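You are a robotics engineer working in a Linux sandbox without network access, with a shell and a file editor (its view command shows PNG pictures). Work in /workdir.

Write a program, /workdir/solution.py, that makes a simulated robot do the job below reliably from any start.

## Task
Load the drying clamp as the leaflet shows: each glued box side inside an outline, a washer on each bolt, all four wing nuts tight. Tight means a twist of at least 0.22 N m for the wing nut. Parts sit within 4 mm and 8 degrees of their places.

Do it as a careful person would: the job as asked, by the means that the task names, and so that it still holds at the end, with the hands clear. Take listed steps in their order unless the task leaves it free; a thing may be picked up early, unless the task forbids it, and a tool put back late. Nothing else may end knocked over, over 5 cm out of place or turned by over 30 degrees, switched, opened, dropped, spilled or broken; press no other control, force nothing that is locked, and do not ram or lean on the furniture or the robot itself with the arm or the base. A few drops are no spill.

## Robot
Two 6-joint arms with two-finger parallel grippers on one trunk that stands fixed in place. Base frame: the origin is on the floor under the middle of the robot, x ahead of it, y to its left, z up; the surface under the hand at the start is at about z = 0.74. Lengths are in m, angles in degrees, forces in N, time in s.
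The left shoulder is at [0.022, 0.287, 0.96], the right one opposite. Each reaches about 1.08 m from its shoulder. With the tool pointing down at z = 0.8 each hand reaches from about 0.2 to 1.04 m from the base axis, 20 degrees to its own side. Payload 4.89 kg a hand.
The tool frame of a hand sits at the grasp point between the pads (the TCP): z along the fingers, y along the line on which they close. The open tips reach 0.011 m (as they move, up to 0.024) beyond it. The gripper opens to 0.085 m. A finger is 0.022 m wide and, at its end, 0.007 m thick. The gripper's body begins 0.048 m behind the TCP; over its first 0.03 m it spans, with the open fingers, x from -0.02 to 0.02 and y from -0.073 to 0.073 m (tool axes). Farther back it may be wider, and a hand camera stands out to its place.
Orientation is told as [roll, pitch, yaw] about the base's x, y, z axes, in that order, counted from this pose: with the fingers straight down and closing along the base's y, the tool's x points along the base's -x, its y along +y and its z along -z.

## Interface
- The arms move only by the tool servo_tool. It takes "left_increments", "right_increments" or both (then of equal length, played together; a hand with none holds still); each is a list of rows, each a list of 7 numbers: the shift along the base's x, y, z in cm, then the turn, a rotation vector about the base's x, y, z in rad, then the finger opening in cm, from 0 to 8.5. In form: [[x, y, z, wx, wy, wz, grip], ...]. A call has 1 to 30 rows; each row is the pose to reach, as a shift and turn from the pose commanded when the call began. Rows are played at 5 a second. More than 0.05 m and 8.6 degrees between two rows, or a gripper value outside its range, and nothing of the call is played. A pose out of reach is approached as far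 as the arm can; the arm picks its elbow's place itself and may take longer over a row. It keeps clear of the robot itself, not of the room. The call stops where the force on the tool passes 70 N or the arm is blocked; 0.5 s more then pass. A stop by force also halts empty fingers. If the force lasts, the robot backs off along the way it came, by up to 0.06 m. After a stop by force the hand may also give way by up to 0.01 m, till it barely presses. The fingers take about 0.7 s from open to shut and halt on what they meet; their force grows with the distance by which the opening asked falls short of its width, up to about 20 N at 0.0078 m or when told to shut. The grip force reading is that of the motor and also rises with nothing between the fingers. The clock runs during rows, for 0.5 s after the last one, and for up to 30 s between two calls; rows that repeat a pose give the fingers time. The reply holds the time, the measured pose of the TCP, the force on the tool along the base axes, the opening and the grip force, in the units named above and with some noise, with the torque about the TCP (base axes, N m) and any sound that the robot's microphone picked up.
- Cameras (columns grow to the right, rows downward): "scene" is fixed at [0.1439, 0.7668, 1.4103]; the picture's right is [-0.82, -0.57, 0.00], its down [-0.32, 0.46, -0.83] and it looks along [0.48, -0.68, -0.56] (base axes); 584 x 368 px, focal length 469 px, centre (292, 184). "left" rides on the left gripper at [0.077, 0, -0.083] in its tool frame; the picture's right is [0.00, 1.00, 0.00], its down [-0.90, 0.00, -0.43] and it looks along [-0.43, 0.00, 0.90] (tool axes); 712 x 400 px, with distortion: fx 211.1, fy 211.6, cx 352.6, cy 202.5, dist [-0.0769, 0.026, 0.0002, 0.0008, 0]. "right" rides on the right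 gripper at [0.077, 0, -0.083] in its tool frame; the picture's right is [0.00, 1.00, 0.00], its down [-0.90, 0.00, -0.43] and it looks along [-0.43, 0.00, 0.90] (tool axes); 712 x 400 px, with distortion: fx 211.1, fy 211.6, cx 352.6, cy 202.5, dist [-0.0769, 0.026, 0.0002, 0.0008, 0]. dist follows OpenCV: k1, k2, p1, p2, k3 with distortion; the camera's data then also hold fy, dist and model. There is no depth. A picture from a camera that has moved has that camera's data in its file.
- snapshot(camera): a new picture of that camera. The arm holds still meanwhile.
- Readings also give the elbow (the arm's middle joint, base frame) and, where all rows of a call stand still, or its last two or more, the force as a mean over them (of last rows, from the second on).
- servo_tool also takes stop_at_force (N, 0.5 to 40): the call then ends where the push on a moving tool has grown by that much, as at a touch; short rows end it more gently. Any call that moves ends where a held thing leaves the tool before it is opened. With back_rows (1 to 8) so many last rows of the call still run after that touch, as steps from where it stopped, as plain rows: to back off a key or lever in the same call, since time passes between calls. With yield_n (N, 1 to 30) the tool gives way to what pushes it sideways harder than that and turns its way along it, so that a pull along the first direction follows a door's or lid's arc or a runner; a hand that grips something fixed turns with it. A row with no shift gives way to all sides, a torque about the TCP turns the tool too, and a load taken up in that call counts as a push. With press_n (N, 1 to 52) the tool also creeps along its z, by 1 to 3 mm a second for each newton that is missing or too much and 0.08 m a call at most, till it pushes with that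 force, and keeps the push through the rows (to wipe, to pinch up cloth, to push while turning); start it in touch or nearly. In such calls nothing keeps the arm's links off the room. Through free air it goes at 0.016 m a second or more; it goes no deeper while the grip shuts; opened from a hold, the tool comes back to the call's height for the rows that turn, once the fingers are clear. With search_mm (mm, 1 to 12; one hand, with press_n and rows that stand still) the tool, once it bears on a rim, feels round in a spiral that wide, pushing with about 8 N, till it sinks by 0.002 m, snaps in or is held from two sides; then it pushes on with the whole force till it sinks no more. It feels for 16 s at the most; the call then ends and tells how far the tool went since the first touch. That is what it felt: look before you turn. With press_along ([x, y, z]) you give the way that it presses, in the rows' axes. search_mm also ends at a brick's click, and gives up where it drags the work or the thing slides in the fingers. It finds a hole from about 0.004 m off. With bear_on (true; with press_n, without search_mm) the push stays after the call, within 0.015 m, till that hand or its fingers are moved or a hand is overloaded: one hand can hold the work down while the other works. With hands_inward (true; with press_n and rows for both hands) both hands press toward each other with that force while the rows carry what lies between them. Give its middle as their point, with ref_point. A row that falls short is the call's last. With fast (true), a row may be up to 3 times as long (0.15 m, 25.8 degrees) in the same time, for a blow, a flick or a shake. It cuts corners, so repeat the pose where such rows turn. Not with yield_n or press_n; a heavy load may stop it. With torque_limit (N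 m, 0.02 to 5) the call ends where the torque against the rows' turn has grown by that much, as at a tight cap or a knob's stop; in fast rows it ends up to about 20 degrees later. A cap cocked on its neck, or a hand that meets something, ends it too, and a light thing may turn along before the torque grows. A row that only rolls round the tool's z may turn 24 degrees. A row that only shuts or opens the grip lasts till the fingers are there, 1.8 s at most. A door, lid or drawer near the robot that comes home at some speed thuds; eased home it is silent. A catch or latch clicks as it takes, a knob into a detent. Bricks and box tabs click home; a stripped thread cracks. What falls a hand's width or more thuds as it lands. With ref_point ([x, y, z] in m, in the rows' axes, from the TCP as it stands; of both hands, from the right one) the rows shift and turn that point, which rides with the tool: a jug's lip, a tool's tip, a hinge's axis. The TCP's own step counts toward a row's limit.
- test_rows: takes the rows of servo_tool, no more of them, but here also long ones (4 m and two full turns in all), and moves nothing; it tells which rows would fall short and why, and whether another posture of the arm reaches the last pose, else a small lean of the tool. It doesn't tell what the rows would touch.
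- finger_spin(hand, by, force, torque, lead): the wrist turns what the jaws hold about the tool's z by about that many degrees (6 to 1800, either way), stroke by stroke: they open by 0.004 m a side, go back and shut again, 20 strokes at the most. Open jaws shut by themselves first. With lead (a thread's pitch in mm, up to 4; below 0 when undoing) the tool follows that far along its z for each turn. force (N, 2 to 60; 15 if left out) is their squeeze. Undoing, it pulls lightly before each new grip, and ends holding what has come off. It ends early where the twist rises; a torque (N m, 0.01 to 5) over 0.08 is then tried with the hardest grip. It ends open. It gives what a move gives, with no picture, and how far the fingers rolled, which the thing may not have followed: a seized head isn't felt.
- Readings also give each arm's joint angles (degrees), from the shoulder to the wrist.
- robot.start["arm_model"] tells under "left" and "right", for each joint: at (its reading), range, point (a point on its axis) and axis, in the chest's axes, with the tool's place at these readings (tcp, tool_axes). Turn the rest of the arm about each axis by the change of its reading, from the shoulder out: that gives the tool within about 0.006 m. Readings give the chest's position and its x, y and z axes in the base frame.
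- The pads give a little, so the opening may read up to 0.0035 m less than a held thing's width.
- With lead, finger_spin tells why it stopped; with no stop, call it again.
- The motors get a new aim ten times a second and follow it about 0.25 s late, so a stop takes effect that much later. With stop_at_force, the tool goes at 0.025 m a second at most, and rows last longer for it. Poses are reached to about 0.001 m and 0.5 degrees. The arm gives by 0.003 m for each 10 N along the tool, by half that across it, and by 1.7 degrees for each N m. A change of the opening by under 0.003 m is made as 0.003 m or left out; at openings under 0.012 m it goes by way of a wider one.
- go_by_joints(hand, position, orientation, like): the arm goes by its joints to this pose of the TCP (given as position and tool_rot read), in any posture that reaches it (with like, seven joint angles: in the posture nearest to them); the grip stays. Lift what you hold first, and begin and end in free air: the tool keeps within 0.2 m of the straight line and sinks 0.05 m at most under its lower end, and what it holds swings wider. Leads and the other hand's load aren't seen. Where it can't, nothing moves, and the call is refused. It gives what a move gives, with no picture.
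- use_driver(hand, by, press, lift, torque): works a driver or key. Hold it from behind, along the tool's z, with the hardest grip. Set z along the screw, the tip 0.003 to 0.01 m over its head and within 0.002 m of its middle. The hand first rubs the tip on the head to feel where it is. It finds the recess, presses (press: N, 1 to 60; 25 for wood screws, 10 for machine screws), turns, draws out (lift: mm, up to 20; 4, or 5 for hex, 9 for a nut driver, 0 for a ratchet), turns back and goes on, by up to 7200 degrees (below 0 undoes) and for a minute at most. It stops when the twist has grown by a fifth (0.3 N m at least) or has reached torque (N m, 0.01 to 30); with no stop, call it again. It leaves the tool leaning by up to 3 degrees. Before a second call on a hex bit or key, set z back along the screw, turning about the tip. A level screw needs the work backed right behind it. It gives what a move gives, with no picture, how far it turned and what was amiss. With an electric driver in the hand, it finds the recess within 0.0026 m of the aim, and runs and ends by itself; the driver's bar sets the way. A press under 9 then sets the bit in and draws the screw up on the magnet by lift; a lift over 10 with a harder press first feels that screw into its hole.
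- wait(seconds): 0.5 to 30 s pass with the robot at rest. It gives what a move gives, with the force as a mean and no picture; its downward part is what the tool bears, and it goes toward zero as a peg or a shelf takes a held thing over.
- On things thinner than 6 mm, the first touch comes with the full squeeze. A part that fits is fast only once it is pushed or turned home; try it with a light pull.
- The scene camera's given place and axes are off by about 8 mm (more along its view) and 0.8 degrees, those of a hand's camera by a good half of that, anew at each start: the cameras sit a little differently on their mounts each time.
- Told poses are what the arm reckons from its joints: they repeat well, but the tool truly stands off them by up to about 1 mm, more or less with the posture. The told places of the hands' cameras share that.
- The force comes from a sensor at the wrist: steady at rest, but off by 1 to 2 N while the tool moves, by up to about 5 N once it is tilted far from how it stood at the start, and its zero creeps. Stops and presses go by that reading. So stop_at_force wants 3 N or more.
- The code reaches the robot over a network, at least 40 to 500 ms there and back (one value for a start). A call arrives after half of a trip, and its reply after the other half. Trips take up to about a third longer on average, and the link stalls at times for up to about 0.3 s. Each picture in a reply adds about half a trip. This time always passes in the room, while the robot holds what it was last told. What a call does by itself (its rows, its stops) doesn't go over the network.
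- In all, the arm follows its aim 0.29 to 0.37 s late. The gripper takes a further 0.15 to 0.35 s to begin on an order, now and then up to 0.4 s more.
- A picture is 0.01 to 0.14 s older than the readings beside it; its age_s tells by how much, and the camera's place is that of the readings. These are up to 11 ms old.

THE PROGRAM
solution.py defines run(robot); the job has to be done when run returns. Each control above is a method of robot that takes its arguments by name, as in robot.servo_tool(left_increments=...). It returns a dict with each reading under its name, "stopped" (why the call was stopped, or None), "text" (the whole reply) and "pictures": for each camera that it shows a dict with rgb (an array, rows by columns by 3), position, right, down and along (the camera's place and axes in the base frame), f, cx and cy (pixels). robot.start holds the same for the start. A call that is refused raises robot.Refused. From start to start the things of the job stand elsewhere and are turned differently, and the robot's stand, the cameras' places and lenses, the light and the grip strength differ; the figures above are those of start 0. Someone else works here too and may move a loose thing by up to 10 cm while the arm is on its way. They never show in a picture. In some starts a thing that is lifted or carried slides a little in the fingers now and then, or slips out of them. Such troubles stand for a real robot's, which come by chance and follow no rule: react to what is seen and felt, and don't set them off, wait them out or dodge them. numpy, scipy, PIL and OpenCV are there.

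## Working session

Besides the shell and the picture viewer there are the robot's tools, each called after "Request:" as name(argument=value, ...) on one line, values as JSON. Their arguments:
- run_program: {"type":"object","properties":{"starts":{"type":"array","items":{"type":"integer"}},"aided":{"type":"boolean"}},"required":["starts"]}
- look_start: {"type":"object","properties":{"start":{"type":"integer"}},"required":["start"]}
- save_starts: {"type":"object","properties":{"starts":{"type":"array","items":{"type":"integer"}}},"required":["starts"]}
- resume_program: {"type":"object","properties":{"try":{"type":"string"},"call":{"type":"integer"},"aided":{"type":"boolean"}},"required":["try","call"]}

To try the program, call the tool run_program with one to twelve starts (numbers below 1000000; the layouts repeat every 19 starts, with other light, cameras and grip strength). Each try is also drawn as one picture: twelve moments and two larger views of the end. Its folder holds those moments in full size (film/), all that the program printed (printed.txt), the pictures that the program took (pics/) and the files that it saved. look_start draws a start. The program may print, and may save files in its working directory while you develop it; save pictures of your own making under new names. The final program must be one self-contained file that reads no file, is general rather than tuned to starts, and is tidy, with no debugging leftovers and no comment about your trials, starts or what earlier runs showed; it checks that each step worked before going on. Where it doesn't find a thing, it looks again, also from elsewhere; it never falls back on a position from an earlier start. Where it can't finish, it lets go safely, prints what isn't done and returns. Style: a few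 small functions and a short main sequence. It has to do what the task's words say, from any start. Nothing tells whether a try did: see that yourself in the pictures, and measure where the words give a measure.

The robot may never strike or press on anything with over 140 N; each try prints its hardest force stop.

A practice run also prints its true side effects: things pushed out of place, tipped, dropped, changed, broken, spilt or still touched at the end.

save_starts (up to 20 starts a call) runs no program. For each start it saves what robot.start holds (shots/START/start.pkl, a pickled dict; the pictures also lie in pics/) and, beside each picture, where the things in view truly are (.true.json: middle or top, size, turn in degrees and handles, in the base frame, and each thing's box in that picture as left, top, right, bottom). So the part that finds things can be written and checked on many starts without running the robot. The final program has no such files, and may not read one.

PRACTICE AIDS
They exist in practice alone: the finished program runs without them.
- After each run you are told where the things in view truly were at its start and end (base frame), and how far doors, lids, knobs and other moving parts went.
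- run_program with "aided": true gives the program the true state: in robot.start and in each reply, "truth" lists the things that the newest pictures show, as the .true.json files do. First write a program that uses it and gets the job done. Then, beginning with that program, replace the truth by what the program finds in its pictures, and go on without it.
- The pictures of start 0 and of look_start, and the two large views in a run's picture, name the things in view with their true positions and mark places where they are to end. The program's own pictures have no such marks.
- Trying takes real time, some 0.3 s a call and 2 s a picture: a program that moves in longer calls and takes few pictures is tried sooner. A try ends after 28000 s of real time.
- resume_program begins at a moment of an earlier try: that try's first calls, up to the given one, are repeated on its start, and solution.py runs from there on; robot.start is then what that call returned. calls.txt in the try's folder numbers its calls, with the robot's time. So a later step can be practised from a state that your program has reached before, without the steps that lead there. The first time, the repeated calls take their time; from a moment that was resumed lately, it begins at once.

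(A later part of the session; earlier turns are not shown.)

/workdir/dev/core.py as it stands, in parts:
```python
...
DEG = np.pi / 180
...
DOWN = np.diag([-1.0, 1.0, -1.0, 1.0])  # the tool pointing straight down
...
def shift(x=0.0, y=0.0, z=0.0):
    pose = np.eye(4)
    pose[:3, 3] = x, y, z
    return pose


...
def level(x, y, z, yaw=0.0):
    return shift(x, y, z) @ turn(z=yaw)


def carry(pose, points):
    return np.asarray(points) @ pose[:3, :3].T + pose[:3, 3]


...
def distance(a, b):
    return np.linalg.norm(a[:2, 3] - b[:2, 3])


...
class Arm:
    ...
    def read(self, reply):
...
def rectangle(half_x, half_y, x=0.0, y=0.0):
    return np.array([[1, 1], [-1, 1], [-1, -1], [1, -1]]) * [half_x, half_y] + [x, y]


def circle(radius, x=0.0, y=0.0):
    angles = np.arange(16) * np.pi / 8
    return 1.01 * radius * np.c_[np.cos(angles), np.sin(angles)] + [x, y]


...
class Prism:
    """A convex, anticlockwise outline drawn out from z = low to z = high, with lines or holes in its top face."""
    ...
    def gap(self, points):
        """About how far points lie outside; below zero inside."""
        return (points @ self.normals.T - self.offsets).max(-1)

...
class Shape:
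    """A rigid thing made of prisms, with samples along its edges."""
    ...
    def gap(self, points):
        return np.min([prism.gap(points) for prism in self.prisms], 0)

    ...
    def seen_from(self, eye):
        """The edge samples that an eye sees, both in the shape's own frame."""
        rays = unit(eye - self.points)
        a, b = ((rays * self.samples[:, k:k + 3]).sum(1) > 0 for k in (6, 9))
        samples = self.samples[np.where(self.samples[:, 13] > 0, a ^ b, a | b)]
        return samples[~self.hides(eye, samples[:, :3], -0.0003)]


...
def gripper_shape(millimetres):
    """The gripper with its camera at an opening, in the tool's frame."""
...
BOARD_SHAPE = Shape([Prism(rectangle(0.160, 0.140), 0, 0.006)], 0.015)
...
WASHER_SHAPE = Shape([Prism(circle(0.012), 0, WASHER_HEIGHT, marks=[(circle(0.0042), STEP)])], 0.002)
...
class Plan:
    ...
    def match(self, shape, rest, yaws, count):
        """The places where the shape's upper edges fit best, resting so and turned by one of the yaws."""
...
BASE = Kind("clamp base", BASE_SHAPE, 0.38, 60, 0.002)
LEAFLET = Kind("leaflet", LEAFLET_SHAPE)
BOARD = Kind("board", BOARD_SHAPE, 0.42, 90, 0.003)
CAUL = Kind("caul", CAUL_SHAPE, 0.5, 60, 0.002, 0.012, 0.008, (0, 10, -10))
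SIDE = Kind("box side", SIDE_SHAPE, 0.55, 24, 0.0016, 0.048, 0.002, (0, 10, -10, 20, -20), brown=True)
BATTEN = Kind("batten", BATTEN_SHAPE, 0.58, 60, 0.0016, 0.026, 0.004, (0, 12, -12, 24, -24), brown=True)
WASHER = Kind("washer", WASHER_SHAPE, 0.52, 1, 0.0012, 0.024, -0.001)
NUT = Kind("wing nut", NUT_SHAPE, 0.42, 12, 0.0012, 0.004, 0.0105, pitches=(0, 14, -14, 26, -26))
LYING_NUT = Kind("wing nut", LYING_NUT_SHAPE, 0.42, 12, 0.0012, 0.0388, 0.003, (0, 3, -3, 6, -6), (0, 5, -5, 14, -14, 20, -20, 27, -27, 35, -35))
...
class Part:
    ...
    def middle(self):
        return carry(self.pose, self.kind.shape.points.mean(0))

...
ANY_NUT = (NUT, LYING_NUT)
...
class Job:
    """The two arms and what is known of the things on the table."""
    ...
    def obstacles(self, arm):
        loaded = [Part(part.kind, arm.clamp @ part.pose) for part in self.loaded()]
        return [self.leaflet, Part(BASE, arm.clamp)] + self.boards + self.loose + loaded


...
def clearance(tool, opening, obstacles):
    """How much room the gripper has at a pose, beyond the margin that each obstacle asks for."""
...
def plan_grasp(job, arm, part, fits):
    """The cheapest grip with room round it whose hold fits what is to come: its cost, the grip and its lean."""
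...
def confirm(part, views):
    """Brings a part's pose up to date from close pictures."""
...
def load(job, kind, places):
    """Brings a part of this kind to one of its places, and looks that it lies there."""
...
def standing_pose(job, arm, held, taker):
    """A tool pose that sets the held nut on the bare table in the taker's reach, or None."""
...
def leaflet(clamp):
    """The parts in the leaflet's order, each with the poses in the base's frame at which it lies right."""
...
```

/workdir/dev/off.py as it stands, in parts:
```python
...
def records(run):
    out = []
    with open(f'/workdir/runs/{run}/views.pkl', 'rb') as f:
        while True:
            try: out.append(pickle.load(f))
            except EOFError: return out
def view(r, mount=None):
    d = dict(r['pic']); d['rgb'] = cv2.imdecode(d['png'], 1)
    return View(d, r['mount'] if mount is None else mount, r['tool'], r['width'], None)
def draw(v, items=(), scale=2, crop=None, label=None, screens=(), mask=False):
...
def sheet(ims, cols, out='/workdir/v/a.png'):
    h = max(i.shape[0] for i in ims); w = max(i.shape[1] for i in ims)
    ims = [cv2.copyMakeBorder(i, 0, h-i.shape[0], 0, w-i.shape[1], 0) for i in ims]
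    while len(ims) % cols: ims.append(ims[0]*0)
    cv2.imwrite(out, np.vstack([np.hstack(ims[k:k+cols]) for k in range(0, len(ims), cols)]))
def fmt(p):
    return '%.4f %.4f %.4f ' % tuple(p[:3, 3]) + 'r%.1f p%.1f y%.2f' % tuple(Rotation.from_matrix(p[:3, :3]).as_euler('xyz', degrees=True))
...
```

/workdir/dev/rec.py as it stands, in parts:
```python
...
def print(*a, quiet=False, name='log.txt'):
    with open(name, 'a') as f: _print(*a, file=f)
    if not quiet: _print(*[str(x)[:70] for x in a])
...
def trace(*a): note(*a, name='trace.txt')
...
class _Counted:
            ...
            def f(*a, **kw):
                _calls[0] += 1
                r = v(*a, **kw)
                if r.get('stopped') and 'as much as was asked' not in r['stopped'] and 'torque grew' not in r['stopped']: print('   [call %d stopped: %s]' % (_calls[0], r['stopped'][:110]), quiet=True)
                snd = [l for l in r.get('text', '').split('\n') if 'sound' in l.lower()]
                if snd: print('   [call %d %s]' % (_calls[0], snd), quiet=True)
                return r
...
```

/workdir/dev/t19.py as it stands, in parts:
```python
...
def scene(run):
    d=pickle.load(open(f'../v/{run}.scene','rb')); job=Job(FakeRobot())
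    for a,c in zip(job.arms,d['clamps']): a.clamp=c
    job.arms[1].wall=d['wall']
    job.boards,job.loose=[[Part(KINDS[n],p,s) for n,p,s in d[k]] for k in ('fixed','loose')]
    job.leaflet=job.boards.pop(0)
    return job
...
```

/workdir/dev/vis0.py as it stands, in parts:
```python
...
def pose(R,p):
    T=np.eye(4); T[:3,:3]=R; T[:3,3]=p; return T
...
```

View /workdir/v/a.png

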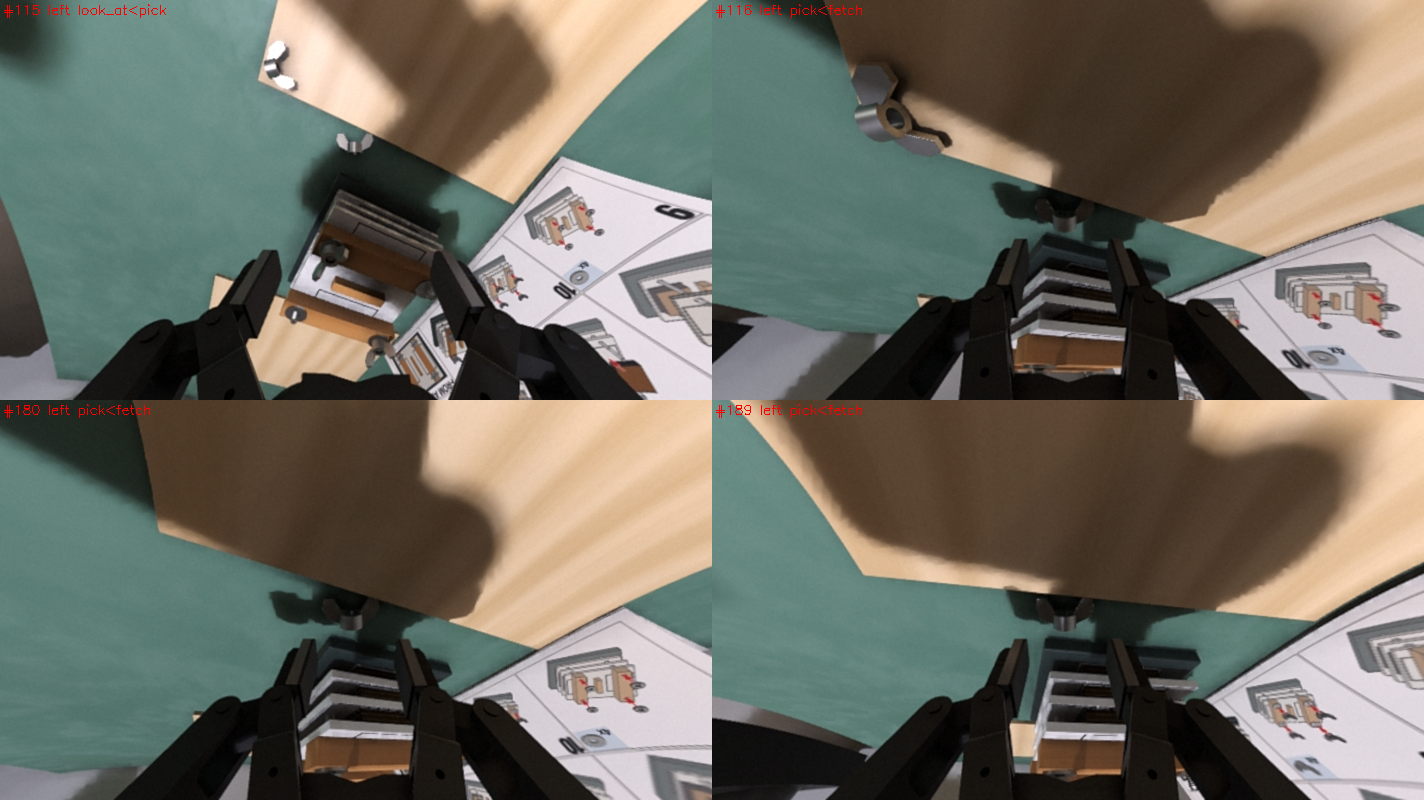

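```bash
cd /workdir/dev; cat > st.py <<'E'
from off import *
import core
K = dict(LEAFLET=LEAFLET, BASE=BASE, BOARD=BOARD, CAUL=CAUL, SIDE=SIDE, BATTEN=BATTEN, WASHER=WASHER, NUT=NUT, LYING_NUT=LYING_NUT)
core.note = core.trace = lambda *a, **k: None
core.six = lambda d: np.round(np.asarray(d)*np.r_[[1e3]*3, [1/DEG]*3], 1).tolist()
class Fake:
    start = {s + k: v for s, y in (('left', .42), ('right', -.42)) for k, v in dict(_tool_rot=[0, 0, 0], _position=[.4, y, 1.], _width=.085, _ft_force=[0]*3, _ft_torque=[0]*3).items()}
def states(run): return sorted(int(f.split('_')[-1][:-3]) for f in glob.glob(f'/workdir/runs/{run}/state_*.py'))
def state(run, call=None):
    call = call or states(run)[-1]
    d = {}; exec(open(f'/workdir/runs/{run}/state_{call}.py').read(), d); S = d['STATE']
    job = Job(Fake)
    for a, (m, c, w) in zip(job.arms, S['arms']): a.mount, a.clamp, a.wall = np.array(m), np.array(c), w
    for k in ('boards', 'loose', 'stack'): setattr(job, k, [Part(K[n], np.array(p), s) for n, p, s in S[k]])
    job.leaflet = job.boards.pop(0)
    job.nuts = {k: Part(K[n], np.array(p), s) for k, (n, p, s) in S.get('nuts', {}).items()}
    return job
E
cat > t27.py <<'E'
from st import *
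ims = []
for run, n, k in (('019_start42', 116, 15), ('019_start48', 129, 15)):
    job = state(run, states(run)[k]); R = records(run); arm = job.arms[0]
    print([ (fmt(b.pose), round(b.support, 2)) for b in job.boards])
    v = view(R[n-1]); v0 = view(R[n-2])
    part = min([p for p in job.loose if p.kind in ANY_NUT], key=lambda p: distance(p.pose, v.tool))
    plan = plan_grasp(job, arm, part, lambda held: standing_pose(job, arm, held, arm) is not None)
    print(fmt(part.pose), plan[0])
    confirm(part, [v0]); confirm(part, [v0, v]); print(fmt(part.pose))
    t = part.pose @ plan[1] @ plan[2]; print('tool', fmt(t @ DOWN), 'tips z', carry(t, gripper_shape(47).points)[:, 2].min(), 'room', clearance(t, .047, job.boards))
    g = Shape(gripper_shape(47).prisms[:2], .002)
    for vv in (v0, v):
        ims.append(draw(vv, [(Shape(BOARD_SHAPE.prisms, .003), b.pose, (0, 255, 255)) for b in job.boards[:1]] + [(part.kind.shape, part.pose), (g, t, (255, 0, 0))], scale=4, crop=(part.middle(), 85)))
sheet(ims, 2)
E
python3 t27.py
```

```text
[('0.6787 0.2831 0.7389 r0.0 p-0.0 y0.05', 0.51), ('0.6785 -0.2786 0.7404 r0.0 p-0.1 y-0.13', 0.66)]
0.6314 0.1264 0.7382 r26.8 p0.3 y-155.33 19.090927435028952
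0.6316 0.1266 0.7380 r25.3 p0.9 y-155.26
tool 0.6289 0.1314 0.7635 r1.0 p-25.3 y-65.69 tips z 0.7392401584900631 room -0.001687163865458168
[('0.6790 0.2819 0.7398 r0.0 p0.0 y-0.06', 0.53), ('0.6775 -0.2782 0.7396 r0.1 p-0.0 y-0.08', 0.64)]
0.6456 0.1112 0.7389 r27.6 p0.3 y-6.54 17.80546963197611
0.6457 0.1112 0.7397 r26.8 p0.0 y-7.19
tool 0.6453 0.1076 0.7656 r-0.0 p12.8 y-97.20 tips z 0.7425043525872751 room 0.002004352587275105
```

View /workdir/v/a.png

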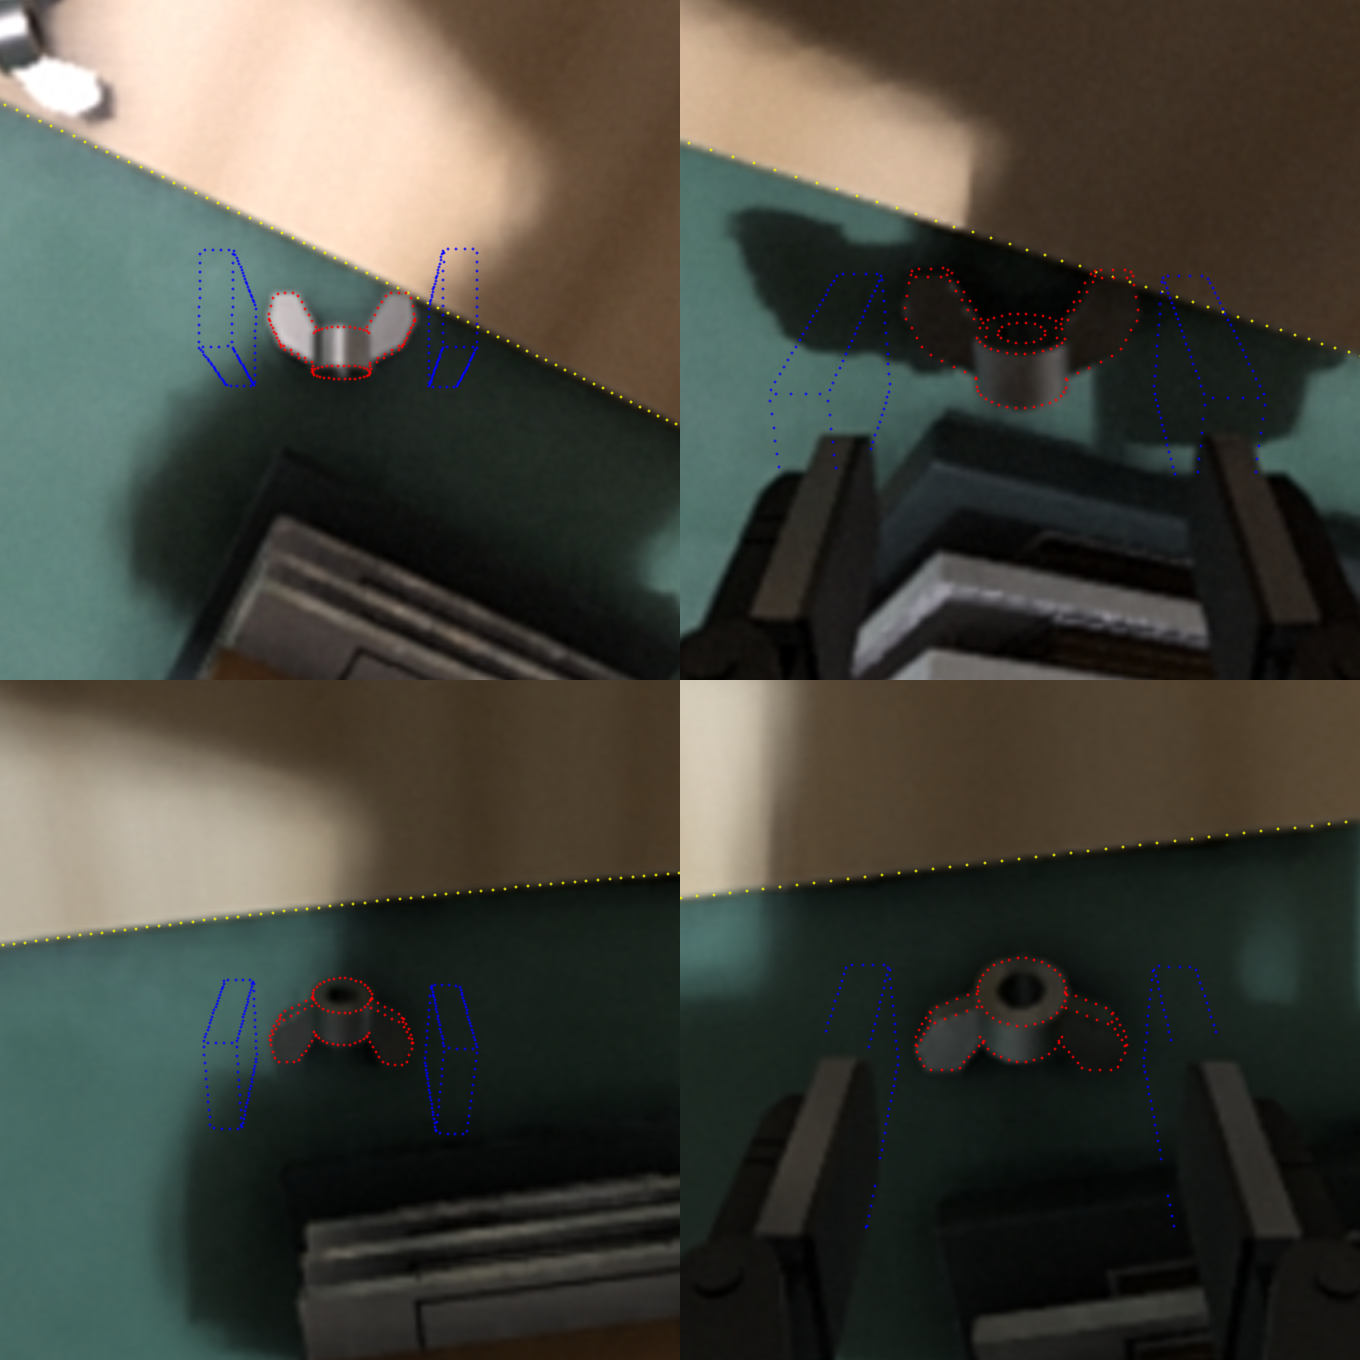

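```bash
cd /workdir/dev; cat > t28.py <<'E'
from st import *
run='019_start48'; job = state(run); R = records(run); arm = job.arms[0]
part = [p for p in job.loose if p.kind in ANY_NUT][0]
for n in (129, 147, 165):
    pass
ns = [i+1 for i, r in enumerate(R) if r['tag'].startswith('pick') and i > 126]; print(ns)
for n in ns[:4]:
    t = shift(z=-.03) @ R[n-1]['tool']; print(n, fmt(t @ DOWN), R[n-1]['width'])
    g = Shape(gripper_shape(47).prisms, .002)
    for dz in (0, .01, .02):
        out = []
        for o in job.obstacles(arm):
            if o is part: continue
            to = np.linalg.inv(o.pose) @ shift(z=dz) @ t
            gaps = o.kind.shape.gap(carry(to, g.points)); k = gaps.argmin()
            if gaps[k] < .012: out.append((o.kind.name, round(gaps[k]*1e3, 1), (g.points[k]*1e3).round().tolist()))
        print('  ', dz, out)
E
python3 t28.py; ls ../runs/019_start48/film; tail -5 ../runs/019_start48/log.txt | cut -c1-200
```

```text
[129, 138, 147, 156, 165, 174, 183, 192]
129 0.6449 0.1074 0.7647 r0.7 p6.7 y-96.90 0.0467
   0 [('caul', np.float64(10.4), [-20.0, 58.0, -37.0]), ('caul', np.float64(8.3), [-20.0, 64.0, -52.0]), ('wing nut', np.float64(9.4), [-37.0, 15.0, -83.0])]
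   0.01 [('caul', np.float64(9.7), [-20.0, 61.0, -45.0]), ('wing nut', np.float64(10.6), [-37.0, 15.0, -73.0])]
   0.02 [('caul', np.float64(11.4), [-20.0, 58.0, -35.0]), ('wing nut', np.float64(7.9), [-39.0, 7.0, -62.0])]
138 0.6455 0.1064 0.7641 r-0.4 p8.2 y-97.10 0.0467
   0 [('caul', np.float64(8.3), [-20.0, 58.0, -37.0]), ('box side', np.float64(10.9), [-20.0, 64.0, -52.0]), ('caul', np.float64(5.8), [-20.0, 64.0, -52.0]), ('batten', np.float64(9.8), [-40.0, 0.0, -77.0]), ('washer', np.float64(10.8), [-40.0, 0.0, -81.0]), ('wing nut', np.float64(6.9), [-37.0, 15.0, -85.0])]
   0.01 [('caul', np.float64(10.2), [-20.0, 55.0, -30.0]), ('caul', np.float64(7.4), [-20.0, 61.0, -45.0]), ('batten', np.float64(11.0), [-40.0, 0.0, -69.0]), ('wing nut', np.float64(8.3), [-37.0, 15.0, -75.0])]
   0.02 [('caul', np.float64(9.4), [-20.0, 58.0, -35.0]), ('wing nut', np.float64(7.0), [-39.0, 5.0, -62.0])]
147 0.6448 0.1067 0.7644 r0.9 p7.5 y-96.80 0.0472
   0 [('caul', np.float64(9.6), [-20.0, 58.0, -37.0]), ('caul', np.float64(7.1), [-20.0, 64.0, -52.0]), ('batten', np.float64(11.3), [-40.0, 0.0, -77.0]), ('wing nut', np.float64(7.6), [-37.0, 15.0, -83.0])]
   0.01 [('caul', np.float64(11.1), [-20.0, 55.0, -28.0]), ('caul', np.float64(8.9), [-20.0, 61.0, -43.0]), ('wing nut', np.float64(8.8), [-37.0, 15.0, -73.0])]
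   0.02 [('caul', np.float64(10.3), [-20.0, 58.0, -35.0]), ('wing nut', np.float64(7.3), [-39.0, 7.0, -62.0])]
156 0.6457 0.1096 0.7643 r0.1 p7.1 y-96.90 0.0472
   0 [('caul', np.float64(12.0), [-20.0, 59.0, -39.0]), ('caul', np.float64(9.6), [-20.0, 65.0, -56.0]), ('wing nut', np.float64(11.3), [-37.0, 15.0, -83.0])]
   0.01 [('caul', np.float64(11.2), [-20.0, 62.0, -47.0])]
   0.02 [('wing nut', np.float64(9.3), [-39.0, 5.0, -62.0])]
00_0s.png
01_46s.png
02_108s.png
03_213s.png
04_326s.png
05_454s.png
06_695s.png
07_952s.png
08_1178s.png
09_1382s.png
10_1708s.png
11_1991s.png
#190 plan left wing nut [0.646, 0.111, 0.739] [229.4] 20
#191 confirm wing nut 0.488 0.488 1.0 [-0.4, 0.1, 0.3, -0.2, -0.3, -0.1] 0.739
#192 confirm wing nut 0.526 0.575 1.0 [0.2, 0.7, 0.9, 0.5, 0.2, 0.1] 0.74
Mishap: the fingers met something beside a wing nut.
Not done, as the fingers met something beside a wing nut: 15 of 15 parts are loaded, 3 of 4 wing nuts are on, and these aren't known to be tight.
```

View /workdir/runs/019_start48/film.png

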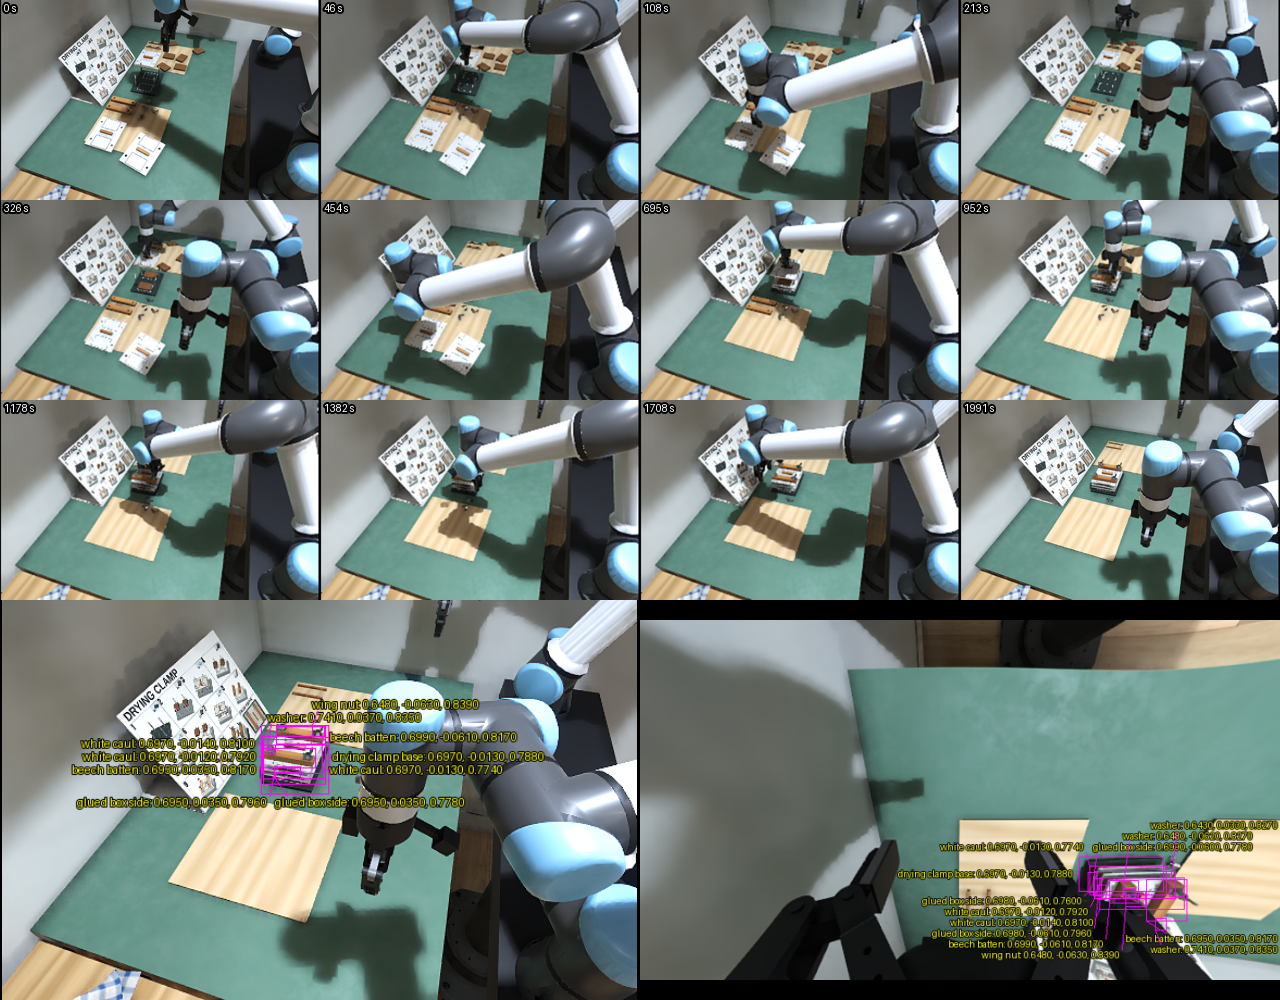

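```bash
cd /workdir/dev; python3 - <<'E'
from st import *
import json
im = cv2.imread('../runs/019_start48/film/11_1991s.png'); print(im.shape); print(glob.glob('../runs/019_start48/pics/*')[:6])
j = json.load(open(sorted(glob.glob('../runs/019_start48/pics/*scene.json'))[0])); print(j)
s = im.shape[1] / 584
C = np.column_stack([j['right'], j['down'], j['along']]); p = np.array(j['position'])
def proj(P):
    L = (P - p) @ C; return (L[:, :2] / L[:, 2:] * j['f'] + [j['cx'], j['cy']]) * s
t = level(.4, .42, 1.0) @ DOWN
g = gripper_shape(85); Z = 5
big = cv2.resize(im, None, fx=Z, fy=Z, interpolation=cv2.INTER_CUBIC); big = (255 * (big / 255.) ** .55).astype(np.uint8); raw = big.copy()
for q in proj(carry(t, Shape(g.prisms, .004).seen_from(carry(np.linalg.inv(t), p))[:, :3])): cv2.circle(big, tuple(np.round(q * Z).astype(int)), 1, (0, 0, 255), -1)
c = (proj(carry(t, [[0, 0, -.08]]))[0] * Z).astype(int)
cv2.imwrite('../v/a.png', np.hstack([x[max(0, c[1]-350):c[1]+350, c[0]-330:c[0]+330] for x in (raw, big)]))
E
```

```text
(400, 640, 3)
['../runs/019_start48/pics/294_right.json', '../runs/019_start48/pics/813_left.json', '../runs/019_start48/pics/266_left.png', '../runs/019_start48/pics/007_left.json', '../runs/019_start48/pics/573_right.png', '../runs/019_start48/pics/747_left.png']
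{'position': [0.3746, 0.7723, 1.5281], 'right': [-0.9479, -0.3185, 0.0], 'down': [-0.2316, 0.6893, -0.6865], 'along': [0.2187, -0.6507, -0.7271], 'f': 375.7, 'cx': 292.0, 'cy': 184.0, 'age_s': 0.111}
```

View /workdir/v/a.png

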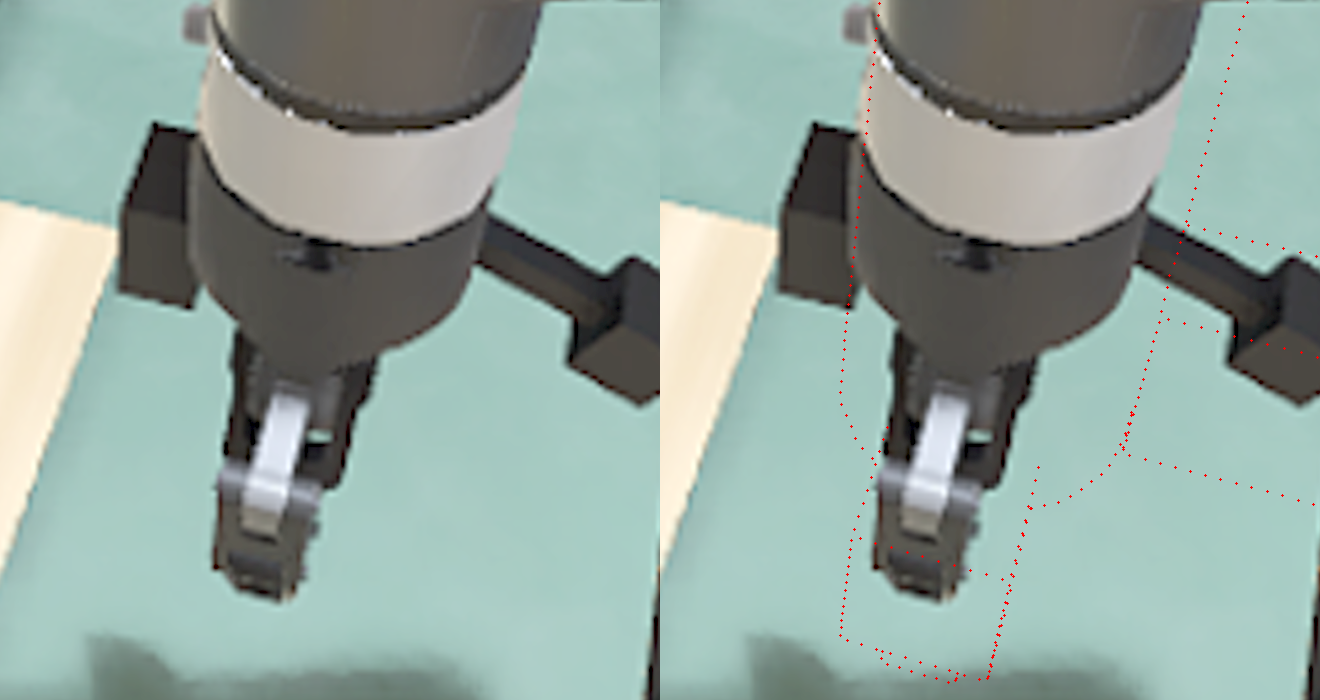

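```bash
cd /workdir/dev; cat > t29.py <<'E'
from st import *
import json
ims = []
for run in sys.argv[1:]:
    f = sorted(glob.glob(f'../runs/{run}/film/11_*'))[0]
    im = cv2.imread(f)
    j = json.load(open(sorted(glob.glob(f'../runs/{run}/pics/*scene.json'))[0]))
    C = np.column_stack([j['right'], j['down'], j['along']]); p = np.array(j['position'])
    def proj(P):
        L = (P - p) @ C; return L[:, :2] / L[:, 2:] * j['f'] * 400 / 368 + [320, 200]
    t = level(.4, .42, 1.0) @ DOWN; Z = 4
    big = cv2.resize(im, None, fx=Z, fy=Z, interpolation=cv2.INTER_CUBIC); big = (255 * (big / 255.) ** .55).astype(np.uint8)
    S = Shape([Prism(rectangle(0.011, 0.015, -0.046), -0.14, -0.10), Prism(rectangle(.012, .012, .077), -.107, -.083)] + gripper_shape(85).prisms[:2], .004)
    for q in proj(carry(t, S.seen_from(carry(np.linalg.inv(t), p))[:, :3])): cv2.circle(big, tuple(np.round(q * Z).astype(int)), 1, (0, 0, 255), -1)
    c = (proj(carry(t, [[0, 0, -.06]]))[0] * Z)
    ims.append(cv2.getRectSubPix(big, (640, 520), tuple(c.clip(0, [2559, 1599]))))
sheet(ims, 2)
E
python3 t29.py 019_start48 019_start38 019_start42 019_start39
```

```text
(no output)
```

View /workdir/v/a.png

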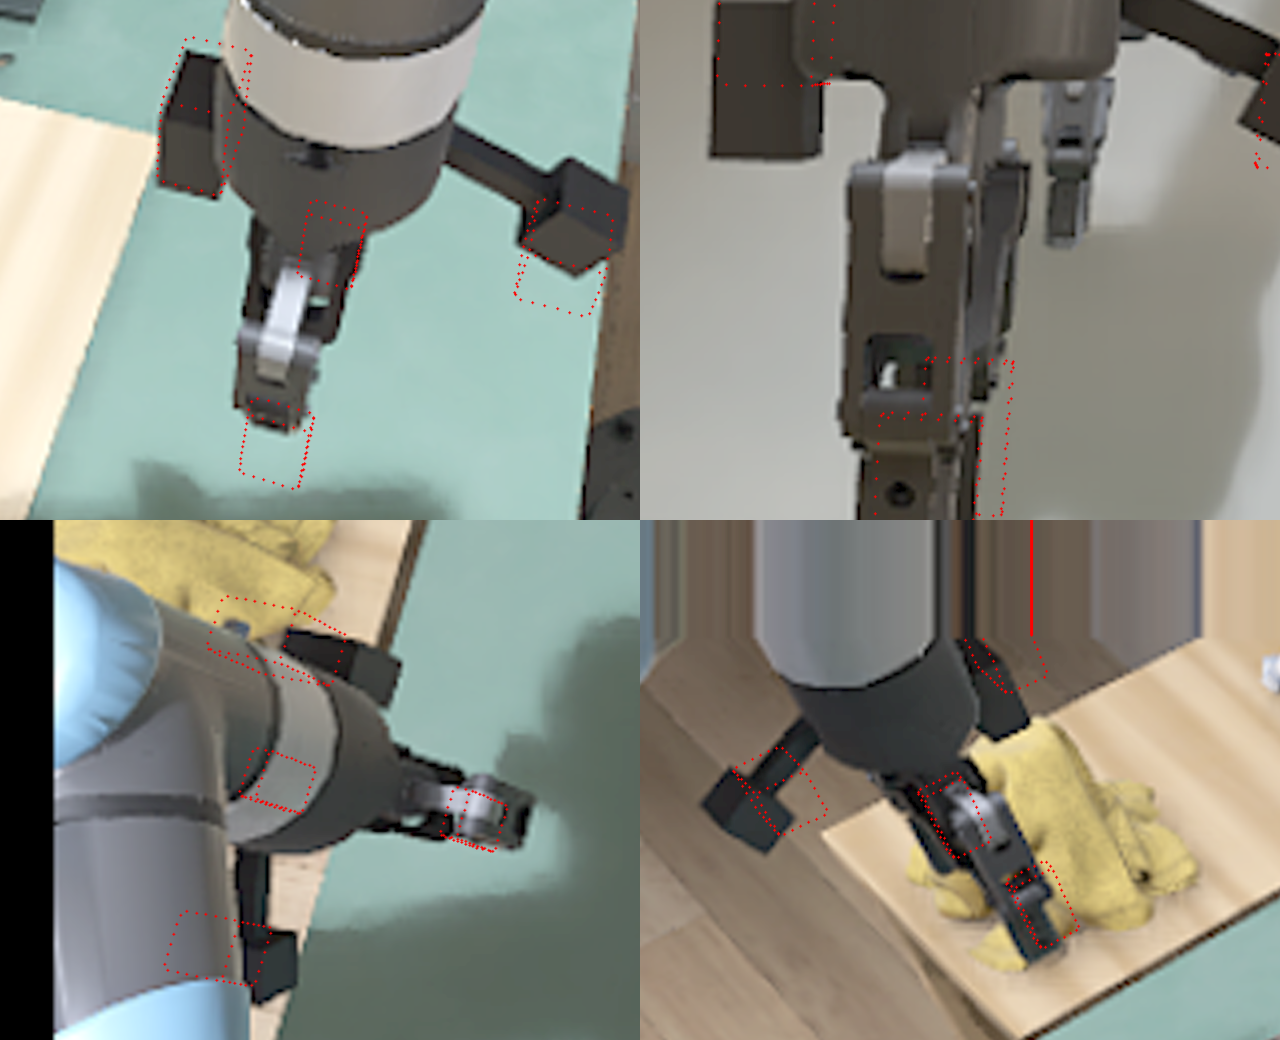

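```bash
cd /workdir/runs
for s in 43 46; do echo == $s; grep -B5 -A7 "^Mishap: the .* arm was stopped" 019_start$s/log.txt | grep -v "^Mishap\|confirm" | cut -c1-130; done; echo == 48; grep -B12 -A6 "can't be brought" 019_start48/log.txt | cut -c1-150;  echo == 38; grep -B4 -A3 "^Mishap" 019_start38/log.txt | cut -c1-150; echo == 46; grep -B5 -A3 "missed" 019_start46/log.txt | cut -c1-150
```

```text
== 43
#28 plan right caul [0.771, -0.22, 0.746] [1.2, 1.3, 0.1] 0
#30 picked caul short 0.149 width 11.8 [0.1, -0.1, 0.3]
   [call 116 stopped: stopped in row 5 (right hand): the held thing left the tool; the commanded pose is now the measured one]
#35 found caul [0.77, -0.222, 0.746] 90 0 0.807 False
#35 plan left caul [0.568, 0.344, 0.746] [1.2, 1.3, 30.1] 0
#37 picked caul short -0.09 width 11.8 [-0.6, -0.1, 1.3]
#38 hold caul [0.78, 0.78, 0.78, 0.78] 0.63 [-0.2, -2.2, -4.3, -0.1, -0.0, 0.1] 11.8
#38 clamp 0.834 0.131 [0.3, 0.5] 0.1
--
#47 plan left caul [0.805, 0.4, 0.747] [1.3, 30.1] 0
#49 picked caul short 0.659 width 11.8 [-0.8, -0.2, 0.8]
   [call 224 stopped: stopped in row 6 (left hand): the held thing left the tool; the commanded pose is now the measured one]
#54 found caul [0.809, 0.399, 0.747] 176 0 0.806 False
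#54 plan right caul [0.77, -0.222, 0.746] [30.1, 31.4] 0
#56 picked caul short 0.086 width 11.8 [-1.8, 0.3, 1.4]
#57 hold caul [0.77, 0.76, 0.58, 0.77] 0.633 [-0.3, 0.4, 0.1, -0.1, 0.0, 0.1] 11.8
#57 clamp 0.899 0.194 [0.0, 0.6] 0.0
--
#66 plan left caul [0.809, 0.399, 0.747] [31.4] 0
#68 picked caul short 0.402 width 11.8 [-0.8, -0.7, 0.4]
   [call 324 stopped: stopped in row 5 (left hand): the held thing left the tool; the commanded pose is now the measured one]
#73 found caul [0.809, 0.399, 0.747] 176 0 0.802 False
#73 plan left caul [0.809, 0.399, 0.747] [61.3] 0
#75 picked caul short 0.003 width 11.8 [-0.8, -1.1, 0.7]
#76 hold caul [0.78, 0.78, 0.78, 0.78] 0.633 [-0.4, -1.9, -3.9, 0.1, -0.0, 0.1] 11.8
#76 clamp 0.75 0.278 [0.4, 0.1] 0.1
== 46
#28 plan right caul [0.871, -0.219, 0.746] [1.2, 0.6, 0.1] 0
#30 picked caul short -0.507 width 11.9 [-0.6, -0.3, -0.6]
   [call 116 stopped: stopped in row 7 (right hand): the held thing left the tool; the commanded pose is now the measured one]
#35 found caul [0.871, -0.221, 0.746] 90 0 0.776 False
#35 plan left caul [0.895, 0.401, 0.746] [1.2, 0.6, 30.1] 0
#37 picked caul short -0.709 width 11.9 [0.6, -1.3, 0.3]
#38 hold caul [0.76, 0.76, 0.75, 0.76] 0.637 [-0.2, 0.2, 0.1, -0.0, -0.2, 0.0] 11.9
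#38 clamp 0.814 0.132 [0.3, 0.6] 0.1
== 48
#53 picked box side short 0.43 width 48.0 [0.4, -0.5, 0.3]
#54 hold box side [0.9, 0.89, 0.86, 0.9] 0.821 [-0.2, 0.2, 0.1, 0.1, -0.1, -0.1] 48.0
#54 clamp 0.704 0.745 [0.0, -0.0] -0.1
#54 put box side 0.266 [-0.2, -0.7, 0.5]
#55 lies box side 0.729 1.0 [1.3, -0.5, -0.8, 0.5, 0.4, -0.2]
--- saved at call 257 stack 7 0
#55 plan right box side [0.669, -0.422, 0.745] [12.8] 12
#56 confirm box side 0.924 0.924 1.0 [-0.0, -0.5, 0.8, -0.4, 0.4, -0.1] 0.745
#57 confirm box side 0.839 0.778 1.0 [0.2, 0.1, 0.1, 0.3, -0.5, 0.0] 0.746
#57 picked box side short -0.216 width 48.8 [0.6, -0.8, 0.2]
#58 hold box side [0.8, 0.78, 0.74, 0.84] 0.897 [-0.1, -0.9, -0.0, -0.3, -3.2, -0.8] 48.8
#58 clamp 0.692 0.623 [0.2, -0.0] -0.1
Mishap: the box side can't be brought to its place as it is held.
#63 found box side [0.67, -0.421, 0.745] 125 8 0.809 False
#63 plan right box side [0.67, -0.421, 0.745] [12.8] 12
#64 confirm box side 0.923 0.923 1.0 [-0.0, -0.3, 0.5, 0.2, -0.0, -0.0] 0.746
#65 confirm box side 0.851 0.801 1.0 [0.3, 0.1, 0.5, 0.1, -0.6, -0.1] 0.746
#65 picked box side short 0.143 width 48.3 [0.3, -0.7, 0.5]
#66 hold box side [0.89, 0.88, 0.84, 0.91] 0.795 [-0.2, -0.2, -0.5, -0.7, -1.0, -1.0] 48.3
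== 38
#92 stands [(True, [0.418, 0.211, 0.74], 0.52)] [0.418, 0.21, 0.749]
#92 plan left wing nut [0.418, 0.211, 0.74] [4.5] 0
#93 confirm wing nut 0.471 0.471 1.0 [0.4, 0.3, 0.9, -1.4, 1.1, -0.0] 0.741
#94 confirm wing nut 0.255 0.029 1.0 [-0.5, 0.1, 0.2, -0.4, 0.3, 0.2] 0.741
Mishap: a wing nut is not where it was.
#99 found wing nut [0.478, 0.231, 0.74] 74 1 0.679 False
#99 found wing nut [0.521, 0.295, 0.74] 92 1 0.582 True
#99 found wing nut [0.578, 0.215, 0.746] 116 1 0.492 True
== 46
#137 on bolt? [0.2, 0.21, 0.18, 0.21, 0.21, 0.2, 0.21, 0.2, 0.2] [-2.801, -1.614, 4.484] 26.735
#137 plan left wing nut [0.639, 0.12, 0.738] [13.9] 0
#138 confirm wing nut 0.685 0.685 1.0 [0.2, -0.5, 1.4, -3.5, 0.9, 0.0] 0.739
#139 confirm wing nut 0.588 0.513 1.0 [-0.2, 0.1, -0.5, 1.3, 0.3, 0.3] 0.738
#139 picked wing nut short 0.995 width 25.9 [-3.3, 1.6, 4.7]
Mishap: the fingers missed a wing nut.
#144 found wing nut [0.644, 0.121, 0.738] -154 28 0.686 True
#146 clamp 0.59 0.503 [0.2, 0.1] -0.1
#146 on bolt? [0.2, 0.2, 0.2, 0.2, 0.19, 0.19, 0.21, 0.17, 0.2] [1.891, -1.909, 6.968] 110.858
```

```bash
cd /workdir/runs; python3 - <<'E'
import re, glob, ast
for f in sorted(glob.glob('019_*/log.txt')) + sorted(glob.glob('015_*/printed.txt')):
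    out = []; kind = None
    for l in open(f):
        m = re.match(r'#\d+ picked (\w+)', l)
        if m: kind = m.group(1)[:3]
        m = re.match(r'#\d+ hold (caul|box side|batten) (\[.*?\]) \S+ (\[.*?\])', l)
        if m:
            d = ast.literal_eval(m.group(3)); out.append(kind[:3] + ('' if d[2] > -1.5 else '(%.1f)' % d[2]))
        m = re.match(r'#\d+ put (caul|box side|batten) (\S+)', l)
        if m and abs(float(m.group(2))) > 2: out.append('[put %.1f]' % float(m.group(2)))
        m = re.search(r'row (\d+) .*held thing left', l)
        if m and 'call' in l: out.append(kind.upper() + '!row' + m.group(1))
    if out: print(f[:11], ' '.join(out))
E
grep -h "settle" 019_start38/trace.txt 019_start37/trace.txt | awk '{k=$3; n[k]++; if($4>=0.4||$5>=0.35) bad[k]++} END{for(k in n) print k, n[k], bad[k]}'
```

```text
019_start37 box box [put 7.1] box(-5.2) cau box box cau box box cau(-4.6) bat bat
019_start38 box box cau box box cau box box cau bat bat
019_start40 box box CAU!row11
019_start42 box box cau box box cau box box cau bat bat
019_start43 box box CAU!row5 cau(-4.3) box box(-3.0) CAU!row6 cau box box CAU!row5 cau(-3.9) bat bat
019_start46 box box CAU!row7 cau box box cau box box cau bat bat
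019_start48 box box cau box box cau box box box cau bat bat
015_start18 box(-6.3) box cau box box cau box box cau bat bat(-2.6) WIN!row25
015_start19 box box cau box box cau box box [put 5.2] box cau bat bat WIN!row8
015_start24 box(-4.5) box cau box box cau box box cau bat bat [put 3.0] WIN!row5
015_start27 BOX!row4 box box cau(-4.8) box box cau box box(-4.3) CAU!row8 cau bat bat
0 144 101
1 101 80
```

```bash
cd /workdir/runs; python3 - <<'E'
import numpy as np, glob
A = []
for f in glob.glob('019_*/trace.txt'):
    L = [l.split() for l in open(f)]
    for a, b in zip(L, L[1:] + [None]):
        if a[2] == '0': A.append([float(a[3]), float(a[4])] + ([float(b[3]), float(b[4])] if b and b[2] == '1' else [np.nan]*2))
A = np.array(A); print(len(A))
print(np.nanpercentile(A, [10, 50, 75, 90, 99], axis=0).round(2))
m = ~np.isnan(A[:, 2]); print(np.percentile(A[m], [10, 50, 75, 90, 99], axis=0).round(2))
E
python3 - <<'E'
import re
t = [float(l.split()[1]) for l in open('/workdir/runs/019_start38/calls.txt')]
import glob
cs = sorted(int(f.split('_')[-1][:-3]) for f in glob.glob('/workdir/runs/019_start38/state_*.py'))
print([(c, round(t[c-1])) for c in cs], t[-1])
E
grep -h "over\|rim" /workdir/runs/019_start{37,38,42,43,46,48}/log.txt | wc -l; for s in 37 38 42 43 46 48; do awk '/hold (caul|batten)/{k=$3; n=0} /hold (washer|box|wing)/{k=""} / rim /{n++} / over /{if(k) printf "%s:%d ", k, n}' /workdir/runs/019_start$s/log.txt; echo; done; grep -h " lies " /workdir/runs/019_*/log.txt | awk '{print $3, ($3=="box"?$5:$4)}' | sort | awk '{a[$1]=a[$1]" "$2} END{for(k in a) print k, a[k]}' | cut -c1-200
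```

```text
417
[[0.2  0.16 0.24 0.16]
 [0.49 0.3  0.51 0.3 ]
 [0.64 0.38 0.7  0.39]
 [0.88 0.46 0.86 0.47]
 [1.2  0.61 1.07 0.58]]
[[0.34 0.17 0.24 0.16]
 [0.56 0.33 0.51 0.3 ]
 [0.75 0.42 0.7  0.39]
 [0.94 0.49 0.86 0.47]
 [1.24 0.63 1.07 0.58]]
[(55, 156), (80, 224), (104, 269), (131, 319), (153, 365), (176, 414), (205, 466), (227, 508), (250, 551), (288, 614), (316, 661), (345, 711), (373, 762), (402, 811), (447, 884), (476, 933), (523, 1060), (614, 1276), (684, 1454), (778, 1685), (871, 1969)] 2108.7
128
caul:0 caul:0 caul:0 batten:0 batten:0 
caul:0 caul:0 caul:2 batten:0 batten:0 
caul:0 caul:0 caul:0 batten:0 batten:0 
caul:1 caul:0 caul:0 batten:0 batten:0 
caul:0 caul:0 caul:0 batten:0 batten:0 
caul:0 caul:0 caul:0 batten:0 batten:0 
washer  0.427 0.515 0.611 0.635 0.635 0.651 0.761 0.762 0.767 0.774 0.774 0.779 0.786 0.788 0.789 0.798 0.812 0.813 0.831 0.831 0.833 0.859 0.863
batten  0.672 0.71 0.732 0.745 0.755 0.758 0.769 0.771 0.772 0.777 0.778 0.809
caul  0.816 0.82 0.827 0.827 0.83 0.831 0.831 0.833 0.841 0.845 0.846 0.848 0.848 0.856 0.858 0.861 0.862 0.87
box  0.55 0.566 0.59 0.619 0.639 0.674 0.678 0.68 0.681 0.686 0.686 0.688 0.693 0.7 0.705 0.707 0.718 0.729 0.733 0.737 0.752 0.757 0.76 0.766 0.769 0.785 0.796 0.85 0.859 0.86 0.866 0.868 0.868 0.869
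```

```bash
cd /workdir/dev; cat > t30.py <<'E'
from st import *
run='019_start43'; R = records(run); job = state(run)
ims = []
for pt in ([.749, -.393, .757], [.859, -.2, .739], [.861, -.115, .754], [.862, -.182, .753]):
    for n in (107, 108, 109, 110):
        v = view(R[n-1]); ims.append(draw(v, [(WASHER_SHAPE, shift(*pt))][:0], scale=3, crop=(pt, 40), label=f'{n} {pt}'))
sheet(ims, 4); print(job.leaflet.pose[:3, 3])
E
python3 t30.py
```

```text
[ 0.85364902 -0.00930941  0.74016915]
```

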